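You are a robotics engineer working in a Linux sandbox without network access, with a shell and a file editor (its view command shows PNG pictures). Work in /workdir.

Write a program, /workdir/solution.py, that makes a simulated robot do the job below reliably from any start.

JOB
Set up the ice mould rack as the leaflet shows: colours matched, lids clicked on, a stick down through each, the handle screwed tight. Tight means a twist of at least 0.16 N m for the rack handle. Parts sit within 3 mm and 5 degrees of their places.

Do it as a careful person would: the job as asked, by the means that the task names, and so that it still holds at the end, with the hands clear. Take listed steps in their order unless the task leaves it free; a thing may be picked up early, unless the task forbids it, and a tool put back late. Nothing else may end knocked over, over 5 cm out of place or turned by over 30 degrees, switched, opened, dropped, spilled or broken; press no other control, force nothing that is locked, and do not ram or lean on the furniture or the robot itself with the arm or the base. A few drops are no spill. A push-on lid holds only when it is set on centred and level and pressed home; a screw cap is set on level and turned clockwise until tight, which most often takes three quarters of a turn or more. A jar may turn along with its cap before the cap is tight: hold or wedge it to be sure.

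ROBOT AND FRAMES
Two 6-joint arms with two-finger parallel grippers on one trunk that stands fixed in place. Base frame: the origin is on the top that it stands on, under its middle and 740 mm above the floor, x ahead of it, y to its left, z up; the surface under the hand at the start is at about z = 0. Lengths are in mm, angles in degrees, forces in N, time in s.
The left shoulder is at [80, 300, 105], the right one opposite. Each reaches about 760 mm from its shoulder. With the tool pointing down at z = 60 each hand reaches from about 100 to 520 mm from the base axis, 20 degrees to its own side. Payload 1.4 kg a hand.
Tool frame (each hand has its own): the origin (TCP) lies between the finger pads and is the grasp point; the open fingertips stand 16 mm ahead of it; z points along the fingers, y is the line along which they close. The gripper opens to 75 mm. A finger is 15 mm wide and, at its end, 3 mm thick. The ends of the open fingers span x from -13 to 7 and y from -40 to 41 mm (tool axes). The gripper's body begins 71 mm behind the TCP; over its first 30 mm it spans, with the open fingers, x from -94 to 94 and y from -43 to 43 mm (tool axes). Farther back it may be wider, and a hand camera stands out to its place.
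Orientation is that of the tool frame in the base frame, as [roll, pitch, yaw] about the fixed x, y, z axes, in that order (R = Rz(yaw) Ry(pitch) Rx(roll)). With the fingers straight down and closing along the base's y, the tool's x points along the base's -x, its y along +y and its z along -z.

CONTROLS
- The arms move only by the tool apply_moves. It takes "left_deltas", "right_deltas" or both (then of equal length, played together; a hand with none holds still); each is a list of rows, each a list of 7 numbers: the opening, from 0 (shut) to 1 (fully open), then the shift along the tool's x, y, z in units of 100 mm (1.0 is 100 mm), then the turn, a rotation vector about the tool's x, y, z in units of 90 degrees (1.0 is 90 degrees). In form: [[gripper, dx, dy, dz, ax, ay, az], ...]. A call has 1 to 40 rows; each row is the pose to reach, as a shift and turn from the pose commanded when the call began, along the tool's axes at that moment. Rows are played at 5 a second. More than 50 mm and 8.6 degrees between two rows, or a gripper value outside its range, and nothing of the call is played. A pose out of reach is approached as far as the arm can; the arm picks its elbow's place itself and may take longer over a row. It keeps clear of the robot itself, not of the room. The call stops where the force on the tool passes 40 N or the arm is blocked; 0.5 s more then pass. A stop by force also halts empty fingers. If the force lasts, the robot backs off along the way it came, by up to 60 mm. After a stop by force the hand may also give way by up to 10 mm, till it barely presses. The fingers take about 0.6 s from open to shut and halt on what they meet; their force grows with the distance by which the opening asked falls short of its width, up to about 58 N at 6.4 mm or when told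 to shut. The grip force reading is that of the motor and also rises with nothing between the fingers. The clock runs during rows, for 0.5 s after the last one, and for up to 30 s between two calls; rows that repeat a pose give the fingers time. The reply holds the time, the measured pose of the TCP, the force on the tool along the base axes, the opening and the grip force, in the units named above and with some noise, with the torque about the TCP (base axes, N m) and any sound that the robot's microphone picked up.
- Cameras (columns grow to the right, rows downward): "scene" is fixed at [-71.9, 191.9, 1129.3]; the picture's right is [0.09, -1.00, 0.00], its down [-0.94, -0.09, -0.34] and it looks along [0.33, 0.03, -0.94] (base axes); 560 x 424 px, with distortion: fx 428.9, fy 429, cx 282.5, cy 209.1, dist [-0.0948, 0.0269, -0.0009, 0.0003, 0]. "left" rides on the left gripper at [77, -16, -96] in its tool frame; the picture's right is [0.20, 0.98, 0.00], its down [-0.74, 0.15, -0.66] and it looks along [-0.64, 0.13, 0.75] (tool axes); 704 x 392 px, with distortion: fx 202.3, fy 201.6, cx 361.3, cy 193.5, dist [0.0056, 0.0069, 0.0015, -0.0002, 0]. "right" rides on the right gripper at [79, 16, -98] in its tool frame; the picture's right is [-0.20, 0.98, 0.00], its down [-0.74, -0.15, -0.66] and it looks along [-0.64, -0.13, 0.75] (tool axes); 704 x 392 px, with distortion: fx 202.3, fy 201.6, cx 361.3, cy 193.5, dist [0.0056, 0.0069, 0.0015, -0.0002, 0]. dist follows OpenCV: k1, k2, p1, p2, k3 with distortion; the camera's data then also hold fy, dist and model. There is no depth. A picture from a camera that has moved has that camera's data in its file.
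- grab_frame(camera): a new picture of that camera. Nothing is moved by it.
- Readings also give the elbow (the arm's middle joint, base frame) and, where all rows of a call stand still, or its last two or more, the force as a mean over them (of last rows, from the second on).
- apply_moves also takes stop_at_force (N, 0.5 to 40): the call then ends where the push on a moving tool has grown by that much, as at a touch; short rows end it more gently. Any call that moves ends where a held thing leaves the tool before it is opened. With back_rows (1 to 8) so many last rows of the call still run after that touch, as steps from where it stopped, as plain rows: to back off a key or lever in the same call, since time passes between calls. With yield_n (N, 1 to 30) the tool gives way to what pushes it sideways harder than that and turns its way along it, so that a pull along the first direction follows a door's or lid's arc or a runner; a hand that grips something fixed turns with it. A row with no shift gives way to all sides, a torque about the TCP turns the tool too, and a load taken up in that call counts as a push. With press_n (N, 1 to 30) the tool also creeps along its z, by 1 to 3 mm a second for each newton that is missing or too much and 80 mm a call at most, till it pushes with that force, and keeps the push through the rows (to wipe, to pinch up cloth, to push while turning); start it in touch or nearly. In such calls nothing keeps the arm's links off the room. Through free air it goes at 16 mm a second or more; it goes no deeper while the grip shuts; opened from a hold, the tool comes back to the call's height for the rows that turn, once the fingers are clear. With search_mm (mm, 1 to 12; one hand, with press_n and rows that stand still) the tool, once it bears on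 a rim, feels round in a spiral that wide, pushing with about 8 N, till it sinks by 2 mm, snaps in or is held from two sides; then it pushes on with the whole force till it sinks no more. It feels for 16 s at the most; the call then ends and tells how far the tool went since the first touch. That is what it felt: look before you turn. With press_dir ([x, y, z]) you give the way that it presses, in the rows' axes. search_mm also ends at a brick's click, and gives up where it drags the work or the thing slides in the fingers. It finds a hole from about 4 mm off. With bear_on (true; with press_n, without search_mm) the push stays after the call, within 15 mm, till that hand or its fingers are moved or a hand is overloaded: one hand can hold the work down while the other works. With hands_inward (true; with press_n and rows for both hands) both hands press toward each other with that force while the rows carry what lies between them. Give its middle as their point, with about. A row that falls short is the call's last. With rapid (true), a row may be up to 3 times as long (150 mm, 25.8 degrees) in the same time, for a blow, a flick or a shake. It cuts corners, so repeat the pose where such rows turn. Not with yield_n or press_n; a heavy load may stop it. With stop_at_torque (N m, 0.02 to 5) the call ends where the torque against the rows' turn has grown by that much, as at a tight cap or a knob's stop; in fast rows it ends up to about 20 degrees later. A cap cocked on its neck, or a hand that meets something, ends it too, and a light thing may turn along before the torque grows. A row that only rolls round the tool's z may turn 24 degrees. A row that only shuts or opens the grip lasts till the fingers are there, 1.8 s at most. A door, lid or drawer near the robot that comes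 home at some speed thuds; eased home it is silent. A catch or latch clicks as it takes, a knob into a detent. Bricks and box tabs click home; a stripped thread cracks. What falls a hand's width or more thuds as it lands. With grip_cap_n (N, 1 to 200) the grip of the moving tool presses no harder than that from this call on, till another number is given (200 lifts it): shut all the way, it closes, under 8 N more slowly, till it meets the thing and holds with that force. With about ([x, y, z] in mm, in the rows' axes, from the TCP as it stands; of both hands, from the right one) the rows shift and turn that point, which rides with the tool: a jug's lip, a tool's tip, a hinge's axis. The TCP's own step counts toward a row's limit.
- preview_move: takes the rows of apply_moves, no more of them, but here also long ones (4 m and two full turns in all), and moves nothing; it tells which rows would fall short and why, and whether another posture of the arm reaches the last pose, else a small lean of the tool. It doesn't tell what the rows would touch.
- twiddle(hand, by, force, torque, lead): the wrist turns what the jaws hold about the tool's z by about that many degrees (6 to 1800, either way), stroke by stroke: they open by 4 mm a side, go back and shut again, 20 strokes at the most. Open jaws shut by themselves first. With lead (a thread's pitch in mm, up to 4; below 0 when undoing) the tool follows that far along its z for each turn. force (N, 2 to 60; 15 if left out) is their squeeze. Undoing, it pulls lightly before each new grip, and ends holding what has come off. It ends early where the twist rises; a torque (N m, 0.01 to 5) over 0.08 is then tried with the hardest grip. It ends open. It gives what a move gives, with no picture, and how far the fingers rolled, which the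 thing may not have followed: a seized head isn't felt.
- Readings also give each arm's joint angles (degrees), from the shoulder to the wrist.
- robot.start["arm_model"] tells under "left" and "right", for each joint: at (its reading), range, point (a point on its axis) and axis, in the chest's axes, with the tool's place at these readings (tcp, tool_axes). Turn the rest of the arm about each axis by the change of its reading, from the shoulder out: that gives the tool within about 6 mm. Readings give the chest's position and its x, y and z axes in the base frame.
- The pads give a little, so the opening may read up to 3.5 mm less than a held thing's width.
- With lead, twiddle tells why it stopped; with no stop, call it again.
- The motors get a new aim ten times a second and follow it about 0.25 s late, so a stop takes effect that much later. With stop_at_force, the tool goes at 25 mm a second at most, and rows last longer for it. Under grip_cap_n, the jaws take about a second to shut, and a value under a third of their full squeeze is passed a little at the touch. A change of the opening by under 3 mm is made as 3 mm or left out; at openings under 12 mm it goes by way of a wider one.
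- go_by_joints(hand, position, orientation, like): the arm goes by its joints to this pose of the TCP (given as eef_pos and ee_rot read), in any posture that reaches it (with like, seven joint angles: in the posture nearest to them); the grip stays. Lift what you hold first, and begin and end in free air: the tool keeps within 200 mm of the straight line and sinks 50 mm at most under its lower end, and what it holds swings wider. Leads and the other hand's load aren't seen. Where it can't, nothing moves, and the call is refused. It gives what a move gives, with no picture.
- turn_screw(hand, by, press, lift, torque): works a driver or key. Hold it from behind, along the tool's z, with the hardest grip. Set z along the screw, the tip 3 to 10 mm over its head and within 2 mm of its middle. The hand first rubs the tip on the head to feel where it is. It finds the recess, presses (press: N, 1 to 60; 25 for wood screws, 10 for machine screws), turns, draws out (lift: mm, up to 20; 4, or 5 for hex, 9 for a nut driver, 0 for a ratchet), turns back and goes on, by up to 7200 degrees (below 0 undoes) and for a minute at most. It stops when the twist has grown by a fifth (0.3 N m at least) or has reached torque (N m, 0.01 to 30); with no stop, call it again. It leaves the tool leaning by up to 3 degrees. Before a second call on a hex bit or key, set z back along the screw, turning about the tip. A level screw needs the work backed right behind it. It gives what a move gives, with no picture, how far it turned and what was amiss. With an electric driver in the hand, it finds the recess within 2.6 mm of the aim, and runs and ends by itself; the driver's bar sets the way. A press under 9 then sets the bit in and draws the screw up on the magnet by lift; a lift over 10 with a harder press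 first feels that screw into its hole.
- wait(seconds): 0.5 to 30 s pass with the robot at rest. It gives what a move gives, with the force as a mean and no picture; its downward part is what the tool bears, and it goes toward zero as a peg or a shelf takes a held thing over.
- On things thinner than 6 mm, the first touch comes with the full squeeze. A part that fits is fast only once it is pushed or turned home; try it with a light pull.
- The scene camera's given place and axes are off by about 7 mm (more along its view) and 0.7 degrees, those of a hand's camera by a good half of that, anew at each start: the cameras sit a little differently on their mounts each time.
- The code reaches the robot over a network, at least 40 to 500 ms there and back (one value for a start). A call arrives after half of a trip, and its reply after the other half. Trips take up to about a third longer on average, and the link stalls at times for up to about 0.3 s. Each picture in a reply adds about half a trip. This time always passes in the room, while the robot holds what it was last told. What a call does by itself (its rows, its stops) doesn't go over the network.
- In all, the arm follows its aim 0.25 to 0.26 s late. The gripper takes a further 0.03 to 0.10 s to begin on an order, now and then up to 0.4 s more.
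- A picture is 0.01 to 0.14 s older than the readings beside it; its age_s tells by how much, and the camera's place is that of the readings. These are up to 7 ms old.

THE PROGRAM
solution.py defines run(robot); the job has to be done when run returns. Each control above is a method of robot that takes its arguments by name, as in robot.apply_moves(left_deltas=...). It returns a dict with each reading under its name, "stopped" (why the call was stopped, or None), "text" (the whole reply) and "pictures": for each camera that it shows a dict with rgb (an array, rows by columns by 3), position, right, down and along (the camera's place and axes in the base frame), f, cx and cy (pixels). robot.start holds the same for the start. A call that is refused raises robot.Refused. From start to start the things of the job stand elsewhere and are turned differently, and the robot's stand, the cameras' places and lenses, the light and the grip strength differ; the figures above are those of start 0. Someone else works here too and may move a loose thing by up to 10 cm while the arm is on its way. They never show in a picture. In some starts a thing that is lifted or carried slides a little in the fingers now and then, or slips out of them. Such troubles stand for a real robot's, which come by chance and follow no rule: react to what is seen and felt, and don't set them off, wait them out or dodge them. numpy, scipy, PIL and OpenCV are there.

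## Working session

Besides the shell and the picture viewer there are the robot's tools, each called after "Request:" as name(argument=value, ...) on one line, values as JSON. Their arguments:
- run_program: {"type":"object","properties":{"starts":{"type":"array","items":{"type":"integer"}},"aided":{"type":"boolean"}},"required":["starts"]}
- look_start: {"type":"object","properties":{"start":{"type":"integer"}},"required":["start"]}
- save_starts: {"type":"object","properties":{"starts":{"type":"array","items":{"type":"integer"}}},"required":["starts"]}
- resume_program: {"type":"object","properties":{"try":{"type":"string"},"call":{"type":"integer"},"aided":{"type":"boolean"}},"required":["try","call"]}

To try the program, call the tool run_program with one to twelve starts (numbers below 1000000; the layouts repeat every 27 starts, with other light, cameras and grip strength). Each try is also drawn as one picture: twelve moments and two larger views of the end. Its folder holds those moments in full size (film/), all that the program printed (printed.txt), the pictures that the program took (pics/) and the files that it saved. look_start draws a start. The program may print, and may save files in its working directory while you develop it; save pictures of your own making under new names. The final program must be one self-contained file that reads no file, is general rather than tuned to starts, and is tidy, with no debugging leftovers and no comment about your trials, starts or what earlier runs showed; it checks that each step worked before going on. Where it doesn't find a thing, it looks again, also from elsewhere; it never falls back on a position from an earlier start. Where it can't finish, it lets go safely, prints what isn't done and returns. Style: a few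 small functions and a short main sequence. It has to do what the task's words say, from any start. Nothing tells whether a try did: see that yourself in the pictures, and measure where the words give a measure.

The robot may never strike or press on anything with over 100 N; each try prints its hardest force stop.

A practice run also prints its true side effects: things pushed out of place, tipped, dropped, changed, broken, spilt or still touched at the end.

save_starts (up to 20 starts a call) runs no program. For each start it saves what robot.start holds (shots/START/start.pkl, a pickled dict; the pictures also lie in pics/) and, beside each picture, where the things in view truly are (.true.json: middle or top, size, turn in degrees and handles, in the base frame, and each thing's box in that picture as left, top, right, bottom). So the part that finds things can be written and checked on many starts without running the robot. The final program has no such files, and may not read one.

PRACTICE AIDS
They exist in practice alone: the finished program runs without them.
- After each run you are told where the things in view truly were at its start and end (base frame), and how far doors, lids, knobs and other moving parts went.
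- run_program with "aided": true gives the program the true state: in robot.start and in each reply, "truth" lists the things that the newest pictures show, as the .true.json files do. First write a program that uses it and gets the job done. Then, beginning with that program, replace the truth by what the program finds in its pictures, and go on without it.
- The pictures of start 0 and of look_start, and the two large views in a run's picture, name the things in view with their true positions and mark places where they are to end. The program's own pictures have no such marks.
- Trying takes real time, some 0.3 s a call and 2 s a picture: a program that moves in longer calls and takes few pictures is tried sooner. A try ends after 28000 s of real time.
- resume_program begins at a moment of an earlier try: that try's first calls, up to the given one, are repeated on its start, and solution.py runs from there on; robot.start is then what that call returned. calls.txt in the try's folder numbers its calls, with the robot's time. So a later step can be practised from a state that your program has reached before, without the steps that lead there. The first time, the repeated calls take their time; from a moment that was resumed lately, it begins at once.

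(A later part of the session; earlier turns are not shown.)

```bash
cd /workdir/dev; cat src/a_geo.py src/b_view.py src/c_room.py
```

```text
from contextlib import suppress
from copy import copy

import cv2
import numpy as np
from scipy import ndimage
from scipy.optimize import linear_sum_assignment
from scipy.sparse.csgraph import dijkstra

X, Y, Z = np.eye(3)
DOWN = np.diag([-1.0, 1.0, -1.0])
DICE = np.random.default_rng(0)


def unit(v):
    v = np.asarray(v, float)
    return v / (np.linalg.norm(v, axis=-1, keepdims=True) + 1e-12)


def spin(axis, degrees):
    """Rotation (or a stack of them) about a unit axis."""
    a = np.radians(np.asarray(degrees, float))[..., None, None]
    k = np.cross(np.eye(3), axis)
    return np.eye(3) + np.sin(a) * k + (1 - np.cos(a)) * (k @ k)


def rot(degrees):
    """Rotation from a rotation vector in degrees."""
    return cv2.Rodrigues(np.radians(np.asarray(degrees, float)))[0]


def rotvec(R):
    return np.degrees(cv2.Rodrigues(np.ascontiguousarray(R[:3, :3]))[0].ravel())


def pose(R=np.eye(3), p=(0, 0, 0)):
    R, p = np.asarray(R, float), np.asarray(p, float)
    T = np.zeros(np.broadcast_shapes(R.shape[:-2], p.shape[:-1]) + (4, 4))
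    T[..., :3, :3], T[..., :3, 3], T[..., 3, 3] = R, p, 1
    return T


def shift(*p):
    return pose(p=p if len(p) == 3 else p[0])


def up(mm):
    return shift(0, 0, mm)


def level_pose(x, y, yaw, z=0.0):
    return pose(spin(Z, yaw), (x, y, z))


def tilt_of(place):
    return np.degrees(np.arccos(np.clip(place[2, 2], -1, 1)))


def inv(T):
    return np.linalg.inv(T)


def apply(T, points):
    return np.asarray(points, float) @ np.swapaxes(T[..., :3, :3], -1, -2) + (T[:3, 3] if T.ndim == 2 else T[..., None, :3, 3])


def nudged(T, x):
    """T shifted by x[:3] and turned by x[3:], both in its own axes."""
    return T @ pose(rot(x[3:]), x[:3])


def gap(A, B):
    """The step from A to B in A's axes, as nudged takes it."""
    D = inv(A) @ B
    return np.r_[D[:3, 3], rotvec(D)]


def heading(v):
    return np.degrees(np.arctan2(v[..., 1], v[..., 0]))


def wrap(degrees, period=360):
    return (degrees + period / 2) % period - period / 2


def ramp(value, low, high):
    return np.clip((value - low) / (high - low), 0, 1)


def grid(*ranges):
    return np.stack(np.meshgrid(*ranges, indexing="ij"), -1).astype(float)


def circle(radius, z=0.0, n=48):
    a = np.arange(n) * 2 * np.pi / n
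    return np.c_[radius * np.cos(a), radius * np.sin(a), np.full(n, float(z))]


def drum(radius, low, high):
    return np.r_[circle(radius, low, 64), circle(radius, high, 64)]


# The arm: shoulder offset, upper arm, forearm, wrist link, and the TCP seen from the wrist.
SHOULDER, UPPER, FOREARM, WRIST, REACH = 20.0, 264.0, np.array([245.0, 0, 60]), 74.0, np.array([44.0, 0, 166.3])
LIMITS = np.array([[-145, 145], [-88, 118], [20, 175], [-88, 88], [-88, 88], [-118, 118]], float)


def chain(base, q):
    """For joint angles q (any leading shape): the places of shoulder, elbow and the two wrist joints, and the tool's pose."""
    q = np.moveaxis(np.asarray(q, float), -1, 0)
    yaw, fore = spin(Z, q[0]), q[1] + q[2] - 90
    last = yaw @ spin(Y, fore + q[3])
    links = [yaw @ (SHOULDER * X), yaw @ spin(Y, q[1]) @ (UPPER * Z), yaw @ spin(Y, fore) @ FOREARM, last @ (WRIST * X)]
    joints = base + np.cumsum(links, 0)
    R = last @ spin(Z, q[4]) @ spin(X, q[5]) @ spin(Y, 90)
    return joints, pose(R, joints[-1] + R @ REACH)


def forward(base, q):
    return chain(base, q)[1]


def inverse(base, T):
    """Joint angles for tool poses T. Where the arm is too short, it is stretched beyond the elbow's limit."""
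    wrist = T[..., :3, 3] - T[..., :3, :3] @ REACH - base
    yaw = heading(wrist)
    R = spin(Z, -yaw) @ T[..., :3, :3]
    pitch = np.degrees(np.arctan2(-R[..., 2, 2], R[..., 0, 2]))
    side = np.degrees(np.arcsin(np.clip(R[..., 1, 2], -1, 1)))
    rest = spin(Z, -side) @ spin(Y, -pitch) @ R
    r = np.hypot(wrist[..., 0], wrist[..., 1]) - SHOULDER - WRIST * np.cos(np.radians(pitch))
    z = wrist[..., 2] + WRIST * np.sin(np.radians(pitch))
    d, fore = np.hypot(r, z), np.linalg.norm(FOREARM)
    upper = np.degrees(np.arctan2(r, z) - np.arccos(np.clip((d * d + UPPER ** 2 - fore ** 2) / (2 * d * UPPER), -1, 1)))
    elbow = np.degrees(np.arccos(np.clip((d * d - UPPER ** 2 - fore ** 2) / (2 * UPPER * fore), -1, 1)) + np.arctan2(FOREARM[2], FOREARM[0]))
    roll = np.degrees(np.arctan2(rest[..., 2, 1], rest[..., 1, 1]))
    return np.stack([yaw, upper, elbow, wrap(pitch - upper - elbow + 90), side, roll], -1)


def slack(q):
    """Degrees left to the nearest joint limit; negative when out of reach."""
    return np.minimum(q - LIMITS[:, 0], LIMITS[:, 1] - q).min(-1)


def leaning(azimuth, tilt, roll=0.0, side=0.0):
    """Tool axes: fingers down, leaning by tilt toward the azimuth and by side across it, then rolled."""
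    return spin(Z, azimuth) @ spin(Y, -np.asarray(tilt)) @ spin(X, side) @ spin(Z, roll) @ DOWN


class ArmModel:
    """Where an arm's tool and camera truly are for given joint readings."""

    SPREAD = np.array([0.7, 0.7, 0.7, 3, 3, 3, 2, 2, 2, 4, 4, 6, 0.5, 0.5, 0.5])

    def __init__(self, base, start, mount):
        self.base, self.given_mount = np.asarray(base, float), mount
        self.first = inverse(self.base, start)
        self.errors = np.zeros(15)  # of the six joints, the tool's first place, the camera's place and its turn

    def foot(self, errors=None):
        errors = self.errors if errors is None else errors
        return errors[6:9] + forward(self.base, self.first)[:3, 3] - forward(0, self.first + errors[:6])[:3, 3]

    def tool_at(self, q, errors=None):
        errors = self.errors if errors is None else errors
        return forward(self.foot(errors), q + errors[:6])

    def joints_for(self, T):
        return inverse(self.foot(), T) - self.errors[:6]

    def mount(self, errors=None):
        return nudged(self.given_mount, (self.errors if errors is None else errors)[9:])


def box(low, high):
    return grid(*zip(low, high)).reshape(-1, 3)


def hand_pieces(width):
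    """The hand as convex pieces, each given by its corners in the tool's axes."""
    tip = np.array([[x, y, z] for z, xs, ys in ((16, (-7, 5), (0, 3)), (-7, (-28, 7), (0, 8)), (-55, (-58, 8), (2, 26)), (-68, (-58, 8), (2, 26)))
                    for x in xs for y in ys], float)
    heel = box((-92, 2, -70), (-50, 28, -54))
    fingers = [(piece + width / 2 * Y) * [1, side, 1] for side in (1, -1) for piece in (tip, heel)]
    return fingers + [box((-95, -48, -95), (3, 48, -62)), box((-76, -32, -160), (-12, 32, -95))]


# ---------------------------------------------------------------- pictures

PURPLE, ORANGE, GREEN, STEEL, PALE = range(5)
COLOURS = ("purple ", "orange ", "green ", "", "")


def balanced(rgb):
    """A picture with its grain smoothed and the light's own colour taken out."""
    rgb = cv2.GaussianBlur(np.float32(rgb), (0, 0), 0.65)
    some = rgb[::3, ::3].reshape(-1, 3)
    greys = some[(some.min(1) > 0.68 * some.max(1)) & (some.max(1) < 245) & (some.max(1) > 40)]
    cast = np.median(greys / greys.mean(1, keepdims=True), 0) if len(greys) > 200 else np.ones(3)
    return np.uint8(np.clip(rgb / (1 + (cast - 1) * ramp(rgb.max(-1, keepdims=True), 250, 210)) + 0.5, 0, 255))


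def brightness(rgb):
    return rgb.mean(-1)


def chroma(rgb):
    return np.ptp(rgb, axis=-1)


def greyness(rgb):
    return ramp(chroma(rgb) / (rgb.max(-1) + 15), 0.32, 0.15)


def warmth(rgb):
    return (rgb[..., 0] - rgb[..., 2]) / np.interp(rgb[..., 1], [0, 30, 70, 130, 255], [25, 45, 70, 90, 90])


def yellowness(rgb):
    """About 0.5 for the table's wood, and 0.7 for that of the boards and sticks."""
    return (rgb[..., 1] - rgb[..., 2]) / np.maximum(rgb[..., 0] - rgb[..., 2], 1)


def hue(rgb, colour):
    """How near the hue is to purple, orange or green, from 0 to 1, however pale it is."""
    r, g, b = np.moveaxis(rgb, -1, 0)
    floor = 3 + 0.04 * g
    if colour == PURPLE:
        return ramp(b - g, floor, 2.5 * floor) * ramp(r - g, -0.1 * floor, floor) * ramp((b - g) / (abs(r - g) + 4), 0.45, 0.7)
    if colour == ORANGE:
        return ramp(r - b, 2 * floor, 4 * floor) * ramp(r - g, -floor, 0) * ramp(g - b, 0, floor)
    return ramp(g - b, floor, 3 * floor) * ramp(g - r, 0.1 * floor, floor)


def camera_pose(picture):
    u, _, v = np.linalg.svd(np.c_[picture["right"], picture["down"], picture["along"]])
    return pose(u @ v, picture["position"])


class View:
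    """A hand camera's picture, with the joint angles and the opening that were read for it."""

    TABLE = grid(range(20, 500, 8), range(-300, 500, 8), [0])

    def __init__(self, picture, arm):
        self.arm, self.q, self.width = arm, arm.q.copy(), arm.width
        self.focal, self.centre = np.array([picture["f"], picture["fy"]]), np.array([picture["cx"], picture["cy"]])
        self.dist = np.array(picture["dist"], float)
        self.pixels = cv2.cvtColor(balanced(picture["rgb"]), cv2.COLOR_RGB2RGBA)
        self.place()
        table = warmth(self.at(self.TABLE))
        arm.wood = np.r_[arm.wood, table[table > 0.45]][-20000:]
        self.wood = np.median(arm.wood)

    def place(self):
        """Works out where the camera was, and blanks the pixels that the robot's own hand covers."""
        self.tool = self.arm.tool_at(self.q)
        self.camera = self.tool @ self.arm.mount()
        self.eye = self.camera[:3, 3]
        mask = np.full(self.pixels.shape[:2], 255, np.uint8)
        for corners in hand_pieces(self.width):
            uv = self.project(apply(self.tool, corners))
            cv2.fillConvexPoly(mask, cv2.convexHull(np.int32(uv[np.isfinite(uv[:, 0])])), 0)
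        self.pixels[..., 3] = cv2.erode(mask, np.ones((5, 5)))

    def project(self, points):
        p = (np.asarray(points, float) - self.eye) @ self.camera[:3, :3]
        depth = np.where(p[..., 2] > 0.3 * np.linalg.norm(p, axis=-1), p[..., 2], np.nan)
        x, y, (k1, k2, p1, p2, k3) = p[..., 0] / depth, p[..., 1] / depth, self.dist
        r = x * x + y * y
        grow = 1 + r * (k1 + r * (k2 + r * k3))
        bent = [x * grow + 2 * p1 * x * y + p2 * (r + 2 * x * x), y * grow + p1 * (r + 2 * y * y) + 2 * p2 * x * y]
        return np.stack(bent, -1) * self.focal + self.centre

    def on_level(self, uv, z):
        """Where the ray through a pixel meets the height z."""
        flat = cv2.undistortPoints(((uv - self.centre) / self.focal).reshape(1, 1, 2), np.eye(3), self.dist)
        ray = self.camera[:3, :3] @ np.r_[flat[0, 0], 1]
        return self.eye + ray * (z - self.eye[2]) / min(ray[2], -1e-3)

    def scale(self, point):
        """Pixels per millimetre at a point."""
        return self.focal[0] / max((point - self.eye) @ self.camera[:3, 2], 20)

    def colours(self, uv=None):
        """The colours at pixel places of any shape, or all of them; NaN outside the picture and on the hand."""
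        found = self.pixels
        if uv is not None:
            flat = np.clip(np.nan_to_num(uv, nan=-9), -9, 9999).reshape(-1, 2).astype(np.float32)
            found = cv2.remap(found, np.resize(flat, (len(flat) // 512 + 1, 512, 2)), None, cv2.INTER_LINEAR)
            found = found.reshape(-1, 4)[:len(flat)].reshape(*uv.shape[:-1], 4)
        return np.where(found[..., 3:] > 250, np.float32(found[..., :3]), np.float32("nan"))

    def at(self, points):
        return self.colours(self.project(points))

    def woodiness(self, rgb):
        yellow = yellowness(rgb)
        return ramp(yellow, 0.3, 0.4) * ramp(yellow, 1, 0.85) * ramp(warmth(rgb) / self.wood, 1.55, 1.3) * (1 - greyness(rgb))

    def tint(self, rgb, colour):
        """How well colours fit a part, from 0 to 1; orange has to stand out from the wood of the table."""
        if colour == PURPLE:
            r, g, b = np.moveaxis(rgb, -1, 0)
            return ramp((b - g + 0.2 * (r - g)) / (g + 15), 0.06, 0.2) * ramp((r - g) / (g + 15), 0.03, 0.15)
        if colour == ORANGE:
            return hue(rgb, ORANGE) * ramp(warmth(rgb) / self.wood, 1.25, 1.55)
        if colour == PALE:
            return self.woodiness(rgb) * ramp(yellowness(rgb), 0.55, 0.62)
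        return hue(rgb, GREEN) if colour == GREEN else greyness(rgb)


def edge_marks(view, points, uv, normal, reach, feature=None, sign=None, half=None):
    """Looks across an outline, reach pixels to each side, for a step. Gives marks (point, pixel found, normal) and the steps' heights.

    With a sign, only steps count where the feature falls (1) or rises (-1) along the normal.
    With half, it looks for a strip that is twice so many pixels wide."""
    steps = np.arange(-reach - 1, reach + 1.01, 0.5)

    def falls(uv):
        profile = view.colours(uv[:, None] + normal[:, None] * steps[:, None])
        profile = feature(profile) if feature else profile
        fall = profile[:, :-2] - profile[:, 2:]
        return np.linalg.norm(fall, axis=-1) if sign is None else np.maximum(fall * sign, 0)
    fall = falls(uv) if half is None else np.sqrt(falls(uv - normal * half) * falls(uv + normal * half))
    seen, fall, steps = np.isfinite(fall).all(1), np.nan_to_num(fall), steps[1:-1]
    best = (fall * (1 - 0.4 * (steps / (reach + 1)) ** 2)).argmax(1)
    height = fall[np.arange(len(best)), best]
    weight = np.maximum(fall - 0.4 * height[:, None], 0) * (abs(steps - steps[best, None]) <= 1.5)
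    offset = (weight * steps).sum(1) / (weight.sum(1) + 1e-9)
    return np.c_[points, uv + normal * offset[:, None], normal], np.where(seen, height, np.nan)


def outline(view, place, corners, count=48):
    """Points along the outline of a convex shape: in its own axes, as pixels, and the outward normals there."""
    uv = view.project(apply(place, corners))
    if not np.isfinite(uv).all():
        return np.zeros((0, 3)), np.zeros((0, 2)), np.zeros((0, 2))
    hull = cv2.convexHull(uv.astype(np.float32), returnPoints=False)[:, 0]
    ahead = np.roll(hull, -1)
    lengths = np.linalg.norm(uv[ahead] - uv[hull], axis=1)
    at = (np.arange(count) + 0.5) * lengths.sum() / count
    side = np.searchsorted(lengths.cumsum(), at)
    back = ((lengths.cumsum()[side] - at) / lengths[side])[:, None]
    points = corners[hull[side]] * back + corners[ahead[side]] * (1 - back)
    return points, view.project(apply(place, points)), unit(uv[ahead[side]] - uv[hull[side]])[:, ::-1] * [1, -1]


def line(view, place, points, direction):
    """Like an outline, for points on straight lines that run in this direction."""
    uv = view.project(apply(place, points))
    return points, uv, unit(view.project(apply(place, points + direction)) - uv)[:, ::-1] * [1, -1]


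def misses(view, marks, place):
    """How many pixels each mark lies off the thing's outline."""
    return ((view.project(apply(place, marks[:, :3])) - marks[:, 3:5]) * marks[:, 5:7]).sum(1)


def solve(residuals, spread, scale=1.0, start=None, rounds=4):
    """Robust least squares for small corrections whose likely size is known."""
    spread = np.asarray(spread, float)
    x = np.zeros(len(spread)) if start is None else np.array(start, float)
    for _ in range(rounds):
        miss = residuals(x)
        slope = np.nan_to_num([(residuals(x + step) - miss) / 1e-4 for step in 1e-4 * np.diag(spread)]) / scale
        miss, move = np.nan_to_num(miss) / scale, np.zeros(len(x))
        for _ in range(4):
            weighted = slope / (1 + (miss + move @ slope) ** 2)
            move = -np.linalg.solve(weighted @ slope.T + np.eye(len(x)), weighted @ miss + x / spread)
        x = x + move * spread
    return x


# ---------------------------------------------------------------- what stands in the way

# A solid is a box with rounded upright edges, given in the axes of the thing that it belongs to:
# half its length, half its width, the rounding's radius at its foot and at its top, its foot and its top.
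MAST = [(shift(0, 0, 0), solid) for solid in ((0, 0, 52, 52, 0, 60), (0, 0, 30, 30, 60, 900))]
BOARD = 8.0  # the thickness of the boards on the table


def beads(*knots, count):
    """Balls (x, y, z, radius) evenly along each stretch between these."""
    return np.vstack([np.linspace(a, b, count, endpoint=False) for a, b in zip(knots, knots[1:])] + [knots[-1:]])


FINGER = np.vstack([beads((tip, 1.5, 14.5, 1.5), (waist, 4, -7, 4), (root, 14, -55, 13), count=4)
                    for tip, waist, root in ((3.5, 3, -4), (0.5, -6, -18), (-2.5, -15, -32), (-5.5, -24, -46))]
                   + [beads((-62, 15, -64, 15), (-80, 15, -64, 15), count=1)])
BODY = np.vstack([beads((-79, y, -79, 21), (-13, y, -79, 21), count=3) for y in (-32, -11, 11, 32)]
                 + [beads((-44, 0, -110, 36), (-44, 0, -180, 38), count=3), [(-84, 0, -112, 28)]])
CAMERA = beads((86, 17, -106, 32), (60, 14, -130, 20), (-5, 0, -135, 20), count=2)


# The hand as the robot sees it when it stops it short of the arm's own base and upper arm: three balls on a finger, and the rest.
GUARD = np.array([(1, 2, 5, 27), (-4, 15, -60, 33), (-43, 1, -58, 46),
                  (91, -16, -110, 29), (83, -30, -110, 28), (-27, 2, -79, 61), (-49, -1, -173, 53), (38, -9, -114, 24)], float)


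def moved_balls(T, balls):
    centres = apply(T, balls[:, :3])
    return np.concatenate([centres, np.broadcast_to(balls[:, 3:], centres.shape[:-1] + (1,))], -1)


def link_solid(start, end, radius):
    along = unit(end - start)
    across = unit(np.cross(along, (0.3, 0.5, 0.8)))
    return pose(np.c_[across, np.cross(along, across), along], start), (0, 0, radius, radius, -0.7 * radius, np.linalg.norm(end - start) + 0.7 * radius)


class Obstacles:
    """Solids, each with its pose, and the clutter on the table, to measure distances from."""

    FAR = 30.0

    def __init__(self, solids, clutter=None):
        self.places, self.sizes = (np.array(column, float) for column in zip(*solids))
        self.middles = self.places[:, :3, 3] + self.places[:, :3, 2] * self.sizes[:, 4:].mean(1, keepdims=True)
        halves = np.c_[self.sizes[:, :2] + self.sizes[:, 2:4].max(1, keepdims=True), np.diff(self.sizes[:, 4:]) / 2]
        self.bounds = (abs(self.places[:, :3, :3]) @ halves[..., None])[..., 0]
        self.clutter = clutter

    def distance(self, points, within):
        """How far each point is from the nearest solid, where that is within so far."""
        flat = points.reshape(-1, 3)
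        least = np.full(len(flat), float(within))
        near = (self.middles + self.bounds > flat.min(0, initial=9999) - within) & (self.middles - self.bounds < flat.max(0, initial=-9999) + within)
        for n in np.flatnonzero(near.all(1)):
            half_x, half_y, low_radius, top_radius, low, top = self.sizes[n]
            x, y, z = self.places[n, :3, :3].T @ (flat - self.places[n, :3, 3]).T
            x, y, beyond = np.maximum(abs(x) - half_x, 0), np.maximum(abs(y) - half_y, 0), np.maximum(low - z, z - top)
            aside = np.sqrt(x * x + y * y) - low_radius - (top_radius - low_radius) * ramp(z, low, top)
            least = np.minimum(least, np.where((aside > 0) & (beyond > 0), np.sqrt(aside ** 2 + beyond ** 2), np.maximum(aside, beyond)))
        return least.reshape(points.shape[:-1])

    def clearance(self, balls):
        """For each row of balls, the least distance to a solid, the clutter or the table, up to FAR."""
        least = np.minimum(self.distance(balls[..., :3], self.FAR + 45), balls[..., 2] - np.minimum(2 * balls[..., 3] - 3, BOARD))
        if self.clutter is not None:
            least = np.minimum(least, self.clutter.distance(balls[..., :3]))
        return np.minimum(least - balls[..., 3], self.FAR).min(-1)

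    def hide(self, points, eye):
        """Which of the points a solid hides from the eye, or nearly."""
        depths = np.r_[5:60:4, 60:170:7]
        rays = points[:, None] + unit(eye - points)[:, None] * depths[:, None]
        return (self.distance(rays, 4) < np.minimum(depths / 5, 3)).any(1)
```

```bash
cd /workdir/dev; cat src/d_arm.py src/e_plan.py
```

```text
# ---------------------------------------------------------------- moving

class Trouble(Exception):
    """A step has not worked."""


class NoWay(Trouble):
    """A move has not been begun."""


def steps(start, end, mm, degrees):
    """Joint angles from start (left out) to end, so close together that the tool moves by this much at most."""
    tools = forward(0, np.linspace(start, end, 9))
    shifts = np.linalg.norm(np.diff(tools[:, :3, 3], axis=0), axis=1)
    turns = np.degrees(np.linalg.norm(np.diff(tools[:, :3, :3], axis=0), axis=(1, 2))) / 2 ** 0.5
    return np.linspace(start, end, 2 + int(8 * max(shifts.max() / mm, turns.max() / degrees)))[1:]


def along(points, mm, degrees):
    return np.vstack([steps(start, end, mm, degrees) for start, end in zip(points, points[1:])])


class Arm(ArmModel):
    """One arm with its hand. Poses are true ones; joint angles are those that are read."""

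    PLAY = np.array([0.2, 0.48, 0.4, 0.28, 0.28, 0.25])  # how far friction keeps each joint behind its aim
    STIFFNESS = np.radians([80, 80, 80, 10, 10, 10]) * 1000  # N mm for each degree that a joint is off its aim

    def __init__(self, robot, hand):
        self.robot, self.hand, self.side = robot, hand, 1 if hand == "left" else -1
        start = self.read_pose(robot.start)
        super().__init__((60, 300 * self.side, 105), start, inv(start) @ camera_pose(robot.start["pictures"][hand]))
        self.heard = ""
        self.read(robot.start)
        self.rest = self.joints_for(self.over(50 if hand == "left" else -25, 290, 230, 23))
        self.aim, self.trust, self.opening = self.q.copy(), np.ones(6), 75.0
        self.wood = np.ones(1)  # how warm the table has looked to its camera
        self.held = self.grip = None  # the part in the fingers, and its pose in the tool's axes
        self.squeeze = 10

    def read_pose(self, reply):
        roll, pitch, yaw = reply[self.hand + "_ee_rot"]
        return pose(spin(Z, yaw) @ spin(Y, pitch) @ spin(X, roll), reply[self.hand + "_eef_pos"])

    def read(self, reply):
        self.reply, self.q = reply, inverse(self.base, self.read_pose(reply))
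        self.width, self.force = reply[self.hand + "_grip_width"], np.array(reply[self.hand + "_wrist_force"])
        self.heard += "".join(line for line in reply["text"].splitlines() if "heard" in line)

    @property
    def tool(self):
        return self.tool_at(self.q)

    @property
    def carried(self):
        return None if self.held is None else moved_balls(self.grip, self.held.balls)

    def look(self):
        if self.held:
            self.held.place = self.tool @ self.grip
        return View(self.robot.grab_frame(camera=self.hand)["pictures"][self.hand], self)

    def send(self, aims, **options):
        """Plays rows that take the joints' aims through these angles."""
        for some in np.split(aims, range(40, len(aims), 40)):
            rows = [[self.opening / 75, *gap(forward(0, self.aim), T) / np.repeat([100, 90], 3)] for T in forward(0, some)]
            self.read(self.robot.apply_moves(**{self.hand + "_deltas": np.array(rows).tolist()}, **options))
            self.aim = some[-1].copy()
            if self.reply["stopped"] or "short by" in self.reply["text"]:
                self.aim, self.trust = self.q.copy(), np.zeros(6)
                raise Trouble(self.reply["stopped"] or "the arm fell short")

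    def follow(self, path, free=True):
        """Takes the joints through these angles, with their aims leading by the play."""
        lead, aims = np.clip(self.aim - self.q, -self.PLAY, self.PLAY), [self.aim]
        for last, q in zip([self.q, *path], path):
            lead = np.clip(lead + 8 * (q - last), -self.PLAY, self.PLAY)
            aims.append(q + lead)
        before = self.q
        self.send(along(aims, 40, 7.5))
        if free:
            settled = (abs(self.q - before) > 2) & (abs(lead) == self.PLAY)
            self.aim -= settled * (1 - 0.8 * self.trust) * (self.aim - self.q - lead)
            self.trust[settled] = 1

    def straight(self, T, free=True, mm=12):
        """Takes the tool along a straight line to T."""
        step = gap(self.tool, T)
        count = 1 + int(max(np.linalg.norm(step[:3]) / mm, np.linalg.norm(step[3:]) / 6))
        path = self.joints_for(np.array([nudged(self.tool, step * part) for part in np.linspace(0, 1, count + 1)[1:]]))
        if slack(path).min() < -1:
            raise NoWay("the way is out of reach")
        self.follow(path, free)

    def settle(self, T, point=(0, 0, 0), within=1.0):
        """Corrects the joints till this point of the tool is where T has it."""
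        goal = self.joints_for(T)
        for attempt in range(6):
            if np.linalg.norm(apply(self.tool, point) - apply(T, point)) < within * (1 + attempt / 8) and abs(goal - self.q).max() < 0.6:
                break
            beyond = np.where(abs(goal - self.q) > 0.1, goal + 0.8 * self.PLAY * np.sign(goal - self.q), self.q)
            self.send(along([self.aim, beyond, beyond, goal], 40, 7.5))
            self.aim += np.clip(0.5 * (self.q - goal), -0.2, 0.2)

    def loaded(self, q, point, newtons, twist=0.0):
        """The aims with which this point of the tool bears down so hard at q, and twists clockwise with so many N m."""
        tools = self.tool_at(q + 0.01 * np.eye(7, 6))
        lifts = apply(tools, [point])[:, 0, 2]
        turns = np.radians([rotvec(T[:3, :3] @ tools[6, :3, :3].T)[2] for T in tools[:6]])
        return q - (newtons * (lifts[:6] - lifts[6]) + 1000 * twist * turns) / np.radians(0.01) / self.STIFFNESS

    def push(self, point, newtons, twist=0.0):
        self.send(along([self.aim, self.loaded(self.q, point, newtons, twist)], 25, 5))

    def seek(self, point, newtons, mm):
        """Bears down with this point of the tool, and feels round till it sinks."""
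        try:
            self.send(np.tile(self.aim, (2, 1)), press_n=newtons, search_mm=mm, press_dir=(-Z @ forward(0, self.aim)[:3, :3]).tolist())
        except Trouble:
            return
        self.aim, self.trust = self.loaded(self.q, point, self.force[2]), np.zeros(6)

    def open(self, width):
        self.opening = float(width)
        self.send(self.aim[None])

    def shut(self, newtons):
        self.opening, self.squeeze = 0.0, newtons
        self.send(np.tile(self.aim, (3, 1)), grip_cap_n=newtons)

    def balls(self, q, opening, carried=None):
        """The hand, the forearm and what is carried, as rows of balls for each set of joint angles."""
        joints, tool = chain(self.foot(), q + self.errors[:6])
        finger = FINGER + (0, opening / 2, 0, 0)
        hand = [CAMERA * (1, -self.side, 1, 1), BODY, finger, finger * (1, -1, 1, 1)] + ([] if carried is None else [carried])
        links = np.stack([joints[n] + (joints[n + 1] - joints[n]) * part for n, part in ((2, 0.5), (2, 0), (1, 0.75), (1, 0.5), (1, 0.25), (1, 0))], -2)
        return np.concatenate([moved_balls(tool, np.vstack(hand)), np.insert(links, 3, 45, -1)], -2)

    def own_room(self, q, opening):
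        """How far the hand keeps from where the robot stops it short of the arm's own base and upper arm."""
        joints, tool = chain(self.base * Z, q)
        finger = GUARD[:3] + (0, opening / 2, 0, 0)
        balls = moved_balls(tool, np.r_[finger, finger * (1, -1, 1, 1), GUARD[3:] * (1, self.side, 1, 1)])
        centres, (shoulder, elbow) = balls[..., :3], joints[:2, ..., None, :]
        part = np.clip(((centres - shoulder) * (elbow - shoulder)).sum(-1, keepdims=True) / UPPER ** 2, 0, 1)
        upper = np.linalg.norm(centres - shoulder - part * (elbow - shoulder), axis=-1) - 30 + 33 * part[..., 0]
        foot, post = (np.linalg.norm(centres - np.clip(centres, -corner, corner), axis=-1) for corner in np.array([(21, 86, 54), (0, 0, 51)]))
        return (np.minimum(upper, np.minimum(foot, post - 25)) - balls[..., 3]).min(-1)

    def room(self, q, obstacles, opening, carried=None):
        return np.minimum(obstacles.clearance(self.balls(q, opening, carried)), self.own_room(q, opening) - 5)

    def solids(self):
        """The arm at rest, as the other one has to mind it."""
        joints, tool = chain(self.foot(), self.rest + self.errors[:6])
        links = [link_solid(start, end, 48) for start, end in zip(joints, joints[1:])]
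        base = [(shift(*self.base[:2], 0), solid) for solid in ((0, 0, 52, 52, 0, 70), (0, 0, 46, 46, 70, 150))]
        return links + base + [(tool, (85, 35, 25, 25, -200, -55)), (tool, (30, 40, 25, 5, -55, 18))]

    def over(self, azimuth, radius, z, tilt=0.0, roll=0.0, side=0.0):
        """A tool pose, told from the arm's own base."""
        return pose(leaning(azimuth, tilt, roll, side), (*self.base[:2], z) + spin(Z, azimuth) @ (radius * X))

    def waypoints(self, ends):
        """Postures that lift the hand from both ends of a way, and high ones between them."""
        lifted = [shift(T[:3, 3] + rise * Z - back * T[:3, 2]) @ pose(spin(spin(Z, q[0]) @ Y, -lean) @ T[:3, :3]) for q, T in zip(ends, self.tool_at(ends))
                  for rise, back in ((25, 0), (0, 35), (55, 0), (20, 60), (90, 0), (130, 0)) for lean in (0, 12, 24)]
        high = [np.r_[q[0], self.joints_for(self.over(0, radius, 235, tilt))[1:5], q[5]]
                for q in np.linspace(*ends, 4) for radius, tilt in ((210, 18), (290, 24), (420, 42))]
        return np.vstack([self.joints_for(np.array(lifted)), high])

    def route(self, goal, obstacles, wary):
        """Joint angles to pass on a way to the goal, or None. Where wary, the way keeps well clear of the obstacles; else more ways are tried."""
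        carried, opening = self.carried, max(self.width, self.opening)
        ends = np.array([self.q, goal])
        rooms, places = self.room(ends, obstacles, opening, carried), forward(0, ends)[:, :3, 3]

        def clear(q):
            away = np.linalg.norm(forward(0, q)[:, None, :3, 3] - places, axis=-1)
            needed = (np.minimum(rooms, 6) - 1.5 + (0.08 if wary else 0.04) * away).min(1)
            return self.room(q, obstacles, opening, carried) >= np.minimum(needed, 14 if wary else 8)
        nodes = self.waypoints(ends)
        if not wary:
            nodes = np.r_[nodes, nodes + DICE.normal(0, 8, nodes.shape), nodes + DICE.normal(0, 20, nodes.shape)]
        nodes = np.r_[ends, nodes[(slack(nodes) > 1.5) & clear(nodes)]]
        lengths = np.linalg.norm((nodes[:, None] - nodes) * (1, 1, 1, 0.7, 0.7, 0.4), axis=-1) + 3
        proven = np.zeros(lengths.shape, bool)
        for _ in range(700):
            ahead, path = dijkstra(lengths, indices=1, return_predecessors=True)[1], [0]
            while path[-1] > 1 or len(path) == 1:
                path.append(ahead[path[-1]])
            if path[-1] != 1:
                return None
            for a, b in zip(path, path[1:]):
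                q = steps(nodes[a], nodes[b], 14, 6)
                proven[a, b] = proven[a, b] or all(clear(q[n::3]).all() for n in range(min(3, len(q))))
                if not proven[a, b]:
                    lengths[a, b] = lengths[b, a] = np.inf
                    break
            else:
                return list(nodes[path[1:]])
        return None

    def travel(self, T, obstacles):
        """Takes the tool to T through free air."""
        goal = self.joints_for(T)
        points = slack(goal) > 0 and (self.route(goal, obstacles, True) or self.route(goal, obstacles, False))
        if not points:
            raise NoWay("there is no clear way")
        path = np.vstack([np.r_[steps(start, end, 30, 6.5), [end]] for start, end in zip([self.q, *points], points)])
        self.follow(path)
        if abs(self.q - goal).max() > 1.5:
            self.send(np.tile(self.aim, (3, 1)))
        if abs(self.q - goal).max() > 3:
            raise Trouble("the arm did not get there")


# ---------------------------------------------------------------- choosing grips

class Grasp:
    """A way to hold a part: the tool's pose in the part's axes, which may be turned about the part's upright."""

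    def __init__(self, tool, turns, width, opening, squeeze, cost=0.0):
        self.turns, self.width, self.opening, self.squeeze, self.cost = turns, width, opening, squeeze, cost
        self.tools = pose(spin(Z, np.array(turns))) @ tool


def pinch(height, depth, lean, turn=0):
    """A tool pose that has this point of a part's upright so deep between the fingers, which lean about their closing line."""
    return pose(spin(Z, turn) @ spin(Y, lean) @ DOWN, height * Z) @ up(-depth)


def lean_of(grip):
    return np.degrees(np.arctan2(grip[0, 2], -grip[2, 2]))


ANY_WAY, EITHER_WAY = np.arange(0, 360, 11.25), (0, 180)
NO_GRASP = Grasp(np.eye(4), [0], 0, 0, 0, np.inf)


def accesses(arm, grasps, place, moves, obstacles, failures=()):
    """For each grasp of a part at this place: the cost of its best tool pose that can also make these shifts, and that pose."""
    which = np.concatenate([[n] * len(grasp.tools) for n, grasp in enumerate(grasps)])
    tools = place @ np.concatenate([grasp.tools for grasp in grasps])
    q = arm.joints_for(pose(p=moves)[:, None] @ tools)
    leeway = 0 if arm.held is None else 1.5  # a part that is in the hand has to go somewhere
    spare, room = slack(q).min(0) + leeway, np.full(len(tools), -1.0)
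    for opening in {grasp.opening for grasp in grasps}:
        some = (spare > 2) & np.array([grasps[n].opening == opening for n in which])
        if some.any():
            room[some] = arm.room(q[:, some], obstacles, opening).min(0) + leeway
    q = q[0]
    cost = 4 * ramp(room, 12, 1.5) ** 2 + 2 * ramp(spare, 8, 2) + ramp(q[:, 2], 50, 10) + abs(q[:, 4:]).sum(1) / 200
    cost[room < 1.5] = np.inf
    for failed in failures:
        cost += 2 * (np.linalg.norm((tools - failed)[:, :3] * (1, 1, 1, 0.02), axis=(1, 2)) < 0.6)
    best = [np.flatnonzero(which == n)[cost[which == n].argmin()] for n in range(len(grasps))]
    return cost[best] + [grasp.cost / 2 for grasp in grasps], tools[best]


def viewpoints(arm, point, R, obstacles, distance):
    """Free tool poses, the best first, that are turned about like R and have a point well in the camera's view ahead of the fingers."""
    azimuth = heading(point - arm.base)
    roll = wrap(heading(R[:, 1]) - azimuth - 90)
    turns = np.array([spin(spin(Z, azimuth) @ Y, -lean) @ R for lean in (0, 10, 20)]
                     + [leaning(azimuth, tilt, part * np.clip(roll, -105, 105)) for part in (1, 0.5, 0) for tilt in (0, 10, 20, 30, 40, 50)])
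    tools = np.concatenate([pose(turns, point - turns @ (0.15 * ahead, 0, ahead)) for ahead in (distance, 0.75 * distance, 1.5 * distance)])
    q = arm.joints_for(tools)
    room = arm.room(q, obstacles, max(arm.opening, arm.width), arm.carried)
    cost = 8 * ramp(room, 16, 0) + 3 * ramp(tools[:, 2, 3], 100, 60) + np.arange(len(q)) / 20 + 8 * (slack(q) < 3)
    return tools[np.argsort(cost)[:(cost < 8).sum()]]
```

```bash
cd /workdir/dev; cat src/f_things.py
```

```text
# ---------------------------------------------------------------- the things of the job

KNOB = 105.0  # how far the middle of the handle's knob is from its foot


class Thing:
    """Something whose shape is known. Its own origin is the middle of its foot, and z runs up through it."""

    centre, fewest = 0.0, 20  # the height of its middle; the fewest points of its edges that show it well
    oriented, home_grasps = False, None  # whether orient has been at work; the grasps that it goes home in, if they differ
    sighting = None  # the last picture from near by, where one picture does not tell how far off it is

    def __init__(self, place, colour=None):
        self.place, self.colour = place, colour
        self.hole = None  # where in the rack it has been put
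        self.others = None  # the obstacles that may hide it
        self.score, self.checked = 1.0, False  # how sure it is, and whether it has been seen from near by
        self.failures, self.looks = [], 0  # the tool poses that have not got it home; how often it has been looked for

    def __str__(self):
        return COLOURS[self.colour] + type(self).__name__.lower()

    @classmethod
    def lying(cls, colour, middle, yaw=0.0, tilt=0.0):
        """One that has its middle here and leans by tilt toward yaw."""
        return cls(pose(spin(Z, yaw) @ spin(Y, tilt), middle) @ shift(0, 0, -cls.centre), colour)

    @property
    def middle(self):
        return apply(self.place, self.centre * Z)

    @property
    def tilt(self):
        return tilt_of(self.place)

    def solids(self):
        return [(self.place, solid) for solid in self.bulk]

    def hidden(self, view, points):
        return np.zeros(len(points), bool) if self.others is None else self.others.hide(points, view.eye)

    def marks(self, view, place, reach):
        """Marks on its edges if it had this pose, and how many points of these are in view."""
        marks, step = (np.concatenate(column) for column in zip(*self.edges(view, place, reach)))
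        step[self.hidden(view, apply(place, marks[:, :3]))] = np.nan
        return marks[step > 9], np.isfinite(step).sum()

    def refit(self, views, spread=None, reaches=(8, 5, 3, 2), pivot=None):
        """Moves its edges onto those in the pictures. The spread is for a shift and a turn in the pivot's axes."""
        pivot = shift(self.middle) if pivot is None else pivot
        x, relative = np.zeros(6), inv(pivot) @ self.place
        for reach in reaches:
            marks = [(view, found) for view in views if len(found := self.marks(view, self.place, reach)[0]) >= 4]
            if marks:
                x = solve(lambda x: np.concatenate([misses(view, found, nudged(pivot, x) @ relative) for view, found in marks]),
                          self.freedom() if spread is None else spread, reach / 2, x, 2)
                self.place = nudged(pivot, x) @ relative

    def agreement(self, view):
        """The share of its visible edges that the picture has, when it may be shifted a little."""
        marks, count = self.marks(view, self.place, 3)
        off = misses(view, marks, self.place) - grid(*[np.arange(-2, 2.1, 0.5)] * 2).reshape(-1, 2) @ marks[:, 5:].T
        return ramp(abs(off) - 0.3 * view.scale(self.middle), 1.3, 0.5).sum(1).max() / max(count, self.fewest)

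    def likeness(self, views):
        """How well the pictures that show its place agree that it is there, from 0 to 1; None if none does."""
        scores = [ramp(colouring, 0, 0.7) * self.agreement(view) for view in views if (colouring := self.colouring(view)) is not None]
        return np.mean(sorted(scores)[len(scores) // 3:]) if scores else None

    def orient(self, view):
        """Makes out what only a picture from near by shows."""

    def goes_home(self, grip, width):
        """Whether it can be put in its place with this grip."""
        return True

    def search(self, view, places):
        """Moves it to the one of these poses that lays its silhouette on the most steps in the picture."""
        points, uv, normal = self.silhouette(view, self.place, 90)
        uv = view.project(apply(places, points))
        steps = np.linalg.norm(view.colours(uv + 1.2 * normal) - view.colours(uv - 1.2 * normal), axis=-1)
        self.place = places[np.nan_to_num(ramp(steps, 8, 30), nan=0.4).sum(1).argmax()]

    def silhouette(self, view, place, count):
        """The outlines of its convex pieces, without what lies within another piece."""
        pieces = [outline(view, place, corners, count // (2 if n else 1)) for n, corners in enumerate(self.pieces)]
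        points, uv, normal = (np.vstack(column) for column in zip(*pieces))
        keep = np.ones(len(uv), bool)
        for _, rim, out in pieces:
            if len(rim) and len(pieces) > 1:
                keep &= (uv @ out.T - (rim * out).sum(1)).max(1) > -0.5
        return points[keep], uv[keep], normal[keep]

    def tinted(self, view):
        return lambda rgb: np.dstack([rgb, 120 * view.tint(rgb, self.colour)])


class Plastic(Thing):
    """A mould or a lid."""

    def holes(self):
        return np.flatnonzero(Rack.hole_colours == self.colour)

    def edges(self, view, place, reach):
        """Steps along its rim, and along its silhouette except where the rim or the rack's colour would mislead."""
        radius, height, sign = self.rim
        eye = unit(apply(inv(place), view.eye) - height * Z)
        all_round = sign < 0 and reach <= 3 and eye[2] > 0.25
        points, uv, normal = self.silhouette(view, place, 64)
        marks, step = edge_marks(view, points, uv, normal, reach, self.tinted(view) if reach > 2 else None)
        if self.hole is not None:
            step[view.tint(view.colours(uv + normal * (reach + 1)), self.colour) > 0.4] = np.nan
        yield marks, np.where(all_round & (points[:, 2] > height - 8), np.nan, step)
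        points, uv, normal = outline(view, place, circle(radius, height, 64), 48)
        keep = all_round | (eye[2] > 0.25) & (points @ unit(eye * (1, 1, 0)) > 0.3 * radius)
        marks, step = edge_marks(view, points[keep], uv[keep], normal[keep], reach, brightness, sign)
        yield marks, 1.7 * step

    def colouring(self, view):
        """How much more its inside has its colour than its surroundings do; None if too little of it is in view."""
        points, uv, normal = outline(view, self.place, self.pieces[0][::2], 24)
        seen = ~self.hidden(view, apply(self.place, points))
        if seen.sum() < 8:
            return None
        inward = (uv[seen].mean(0) - uv[seen]) * np.array([0.2, 0.55])[:, None, None]
        *inside, around = view.tint(view.colours(uv[seen] + np.r_[inward, [normal[seen] * (1.5 + 2 * view.scale(self.middle))]]), self.colour)
        if np.isfinite(inside).sum() < 16:
            return None
        return np.nanmean(inside) - (self.hole is None) * np.nansum(around) / max(np.isfinite(around).sum(), 1)


class Mould(Plastic):
    centre, focus, height, rim = 37.0, 37.0, 70.0, (22.8, 70, -1)
    seat, release, rises = 6.0, 8.0, (25, 54)
    pieces = [np.r_[circle(17.5, -1, 64), circle(24, 70, 64)]]
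    bulk = [(0, 0, 17.5, 24.5, 0, 70)]
    balls = beads((0, 0, 14, 22), (0, 0, 58, 28), count=2)
    grasps = ([Grasp(pinch(62, 6, lean), ANY_WAY, 48, 66, 10, abs(lean) / 15) for lean in range(-60, 61, 12)]
              + [Grasp(pinch(50, 10, side * lean), ANY_WAY, 45, 66, 10, lean / 15) for lean in (72, 85, 100, 115, 130) for side in (-1, 1)])

    def rests(self, spot, azimuth):
        """How it can be left on a spot of the table: standing, or lying with its mouth sideways or toward the arm."""
        return [shift(spot)] + [self.lying(None, spot + 21 * Z, azimuth + yaw, 84.5).place for yaw in (95, 180, -95)]

    def freedom(self):
        return [20, 20, 4, 0.3, 0.3, 0.01] if self.tilt < 10 else [20, 20, 4, 6, 6, 12]


class Lid(Plastic):
    """A cap, and on it a boss with a funnel to the slot, which lies along x."""

    centre, focus, height, rim = 10.0, 10.0, 25.0, (27.3, 11, 1)
    seat, release, rises = 68.5, 68.5, (25, 26)
    pieces = [drum(27.3, 0, 11), box((-10, -5.8, 11), (10, 5.8, height))]
    bulk = [(0, 0, 27.3, 27.3, 0, 11), (10, 5.8, 0, 0, 11, height)]
    balls = np.c_[circle(22, 6, 12), np.full(12, 8)]
    by_boss = [Grasp(pinch(11 + abs(lean) / 10, 16, lean, turn), EITHER_WAY, width, width + 20, 20, abs(lean) / 10 + turn / 60)
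               for lean in range(-40, 31, 10) for turn, width in ((0, 11.5), (90, 20))]
    by_skirt = [Grasp(pinch(3.5 + abs(lean) / 8, 16, lean), ANY_WAY, 54.5, 72, 10, 3 + abs(lean) / 10) for lean in (-40, -25, -10, 10, 25)]
    grasps = by_boss + by_skirt
    home_grasps = by_boss + [NO_GRASP] * len(by_skirt)

    def goes_home(self, grip, width):
        return width < 30

    def rests(self, spot, azimuth):
        return [level_pose(*spot[:2], yaw, spot[2]) for yaw in (0, 45, 90, 135)]

    def freedom(self):
        return [20, 20, 4, 4, 4, 4 if self.oriented else 0.01]

    def edges(self, view, place, reach):
        yield from super().edges(view, place, reach)
        if self.oriented and reach <= 3:
            for corners in (self.pieces[1], self.pieces[1][1::2]):
                yield edge_marks(view, *outline(view, place, corners, 20), 2)

    def orient(self, view):
        """Turns it so that the boss's top is brighter than the funnel and the surroundings."""
        def frame(half_length, half_width, z):
            return np.r_[grid(np.linspace(-half_length, half_length, 7), (-half_width, half_width), [z]).reshape(-1, 3),
                         grid((-half_length, half_length), (-half_width / 3, half_width / 3), [z]).reshape(-1, 3)]
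        zones = np.r_[frame(5, 0.7, self.height - 2), frame(8.7, 4.6, self.height), frame(11.7, 7.4, self.height)]
        weights = np.repeat([-1, 1.6, -0.6], len(zones) // 3)
        places = self.place @ pose(spin(Z, np.arange(0, 180, 4))[:, None], grid(*[np.linspace(-2, 2, 7)] * 2, [0]).reshape(-1, 3))
        scores = np.nan_to_num(np.log(brightness(view.at(apply(places, zones))) + 10) @ weights)
        self.place, self.oriented = places[scores.max(1).argmax(), 24], True
        self.refit([view], None, (2, 2))


class Stick(Thing):
    """Its width lies along x."""

    centre, focus, height, fewest = 57.0, 82.0, 114.0, 6
    seat, release, rises = 9.0, 66.0, (34, 37)
    spine = np.outer(np.arange(5, 111, 3), Z)
    bulk = [(5, 1, 0, 0, 0, height)]
    balls = beads((0, 0, 4, 6), (0, 0, 110, 6), count=10)
    grasps = [Grasp(pinch(height, 8, lean), EITHER_WAY, 2, 24, 20, abs(lean) / 20 + abs(height - 58) / 20)
              for lean in range(-60, 61, 10) for height in (48, 58, 72, 90)]

    def holes(self):
        return range(6)

    def rests(self, spot, azimuth):
        return []

    def freedom(self):
        return [10, 10, 1.5 if self.sighting is None else 5, 0.5, 0.5, 0.01]

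    def orient(self, view):
        self.sighting = view

    def edges(self, view, place, reach):
        """The strip along its middle line, and steps at its two ends."""
        points, uv, normal = line(view, place, self.spine, Z)
        half = sum(abs(((view.project(apply(place, points + side)) - uv) * normal).sum(1, keepdims=True)) for side in (5 * X, Y))
        yield edge_marks(view, points, uv, normal, reach, half=np.maximum(half, 1.2))
        points, uv, normal = line(view, place, np.repeat([0 * Z, self.height * Z], 3, 0), Z)
        yield edge_marks(view, points, uv, normal[:, ::-1] * (1, -1), reach)

    def colouring(self, view):
        points = apply(self.place, self.spine)
        pale = view.tint(view.at(points[~self.hidden(view, points)]), PALE)
        return np.nanmean(pale) if np.isfinite(pale).sum() >= 4 else None


class Handle(Thing):
    """A steel socket, a rod and a black knob, which counts as its middle."""

    centre, focus, height = KNOB, 80.0, 116.0
    seat, release, rises, squeeze = 50.0, 54.0, (30, 22), 30
    pieces = [drum(15.2, 95, 116), drum(7, 0, 19), drum(3.9, 19, 95)]
    bulk = [(0, 0, 7, 5, 0, 95), (0, 0, 16, 16, 95, 116)]
    balls = np.r_[beads((0, 0, 6, 9), (0, 0, 88, 7), count=7), [(0, 0, KNOB, 19)]]
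    grasps = ([Grasp(pinch(KNOB, 8, lean), ANY_WAY, 31, 50, 30, abs(abs(lean) - 70) / 15) for lean in (-60, -72, -85, -100, 60, 72, 85, 100)]
              + [Grasp(pinch(65, 13, lean), ANY_WAY, 8, 24, 30, 9) for lean in (-100, -85, -70, 70, 85, 100)])
    home_grasps = [Grasp(pinch(KNOB, 4, -22), ANY_WAY, 31, 50, 30)] * 3 + [NO_GRASP] * 11

    def holes(self):
        return [6]

    def goes_home(self, grip, width):
        """It has to be held from above, with its socket in the camera's view."""
        return -40 < lean_of(grip) < -4

    def rests(self, spot, azimuth):
        return [self.lying(None, spot + 16 * Z + spin(Z, yaw) @ (50 * X), yaw, 85).place for yaw in azimuth + np.array([-90, -45, 0, 45, 90])]

    def freedom(self):
        return [20, 20, 0.3, 0.5, 0.5, 12] if self.oriented else [20, 20, 4, 3, 3, 12]

    def orient(self, view):
        """Lays it on the table or on a board, whichever the picture shows round its knob."""
        knob = view.project(self.middle)
        around = view.at(view.on_level(knob, 20) * (1, 1, 0) + circle(30, BOARD / 2))
        pale = np.nansum(view.tint(around, PALE)) / (np.nansum(view.woodiness(around)) + 1)
        self.place = self.lying(None, view.on_level(knob, 16 + BOARD * ramp(pale, 0.3, 0.7)), heading(self.place[:3, 2]), 85).place
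        self.oriented = True
        self.refit([view], None, (5, 3, 2))

    def edges(self, view, place, reach):
        yield edge_marks(view, *self.silhouette(view, place, 60), reach, self.tinted(view))

    @staticmethod
    def rod_scores(view, places):
        """For each of these poses, how much of the rod is grey with wood to both sides of it; NaN if it is out of view."""
        axis = apply(places, np.outer(np.arange(36, 88, 5), Z))
        aside = 11 * unit(np.cross(axis - view.eye, places[..., None, :3, 2]))
        scores = greyness(view.at(axis)) * np.sqrt(view.woodiness(view.at(axis - aside)) * view.woodiness(view.at(axis + aside)))
        seen = np.isfinite(scores).sum(-1)
        return np.where(seen > 5, np.nansum(scores, -1) / np.maximum(seen, 1), np.nan)

    def colouring(self, view):
        score = (self.rod_scores(view, self.place) if self.middle[2] < 45 else 1) * greyness(view.at(self.middle + circle(7, n=6))).mean()
        return score if np.isfinite(score) else None


class Holder(Thing):
    """The block in which the sticks stand in a row along x, on a board."""

    slots = np.arange(-2.5, 3) * 36
    bulk = [(112, 14, 0, 0, -BOARD, 30)]


class Rack(Thing):
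    """Its y runs from the green holes to the purple ones."""

    centre, fewest, stud_top = 48.0, 60, 62.0
    holes = np.array([[x, y, 48.0] for y in (76, 0, -76) for x in (46, -46)])
    hole_colours = np.repeat([PURPLE, ORANGE, GREEN], 2)
    bulk = [(83, 118, 0, 0, 0, centre), (0, 0, 8, 5, centre, stud_top)]

    def seat_for(self, part, hole, z):
        """The pose of a part in this hole, or on the stud, with its foot so high."""
        return self.place @ level_pose(*np.r_[self.holes, [Z]][hole, :2], 90, z)

    def freedom(self):
        return [8, 8, 1.5, 0.01, 0.01, 2]

    def edges(self, view, place, reach):
        """Steps in colourfulness at both edges of the rings round its holes."""
        for hole, colour in zip(self.holes, self.hole_colours):
            for radius, side in ((30.7, 1), (23.2, -1)):
                points, uv, normal = outline(view, place, hole + circle(radius, n=96))
                marks, step = edge_marks(view, points, uv, normal * side, reach, chroma, 1)
                yield marks, step * (hue(view.colours(marks[:, 3:5] - 1.5 * marks[:, 5:]), colour) > 0.5)

    def colouring(self, view):
        return 1.0
```

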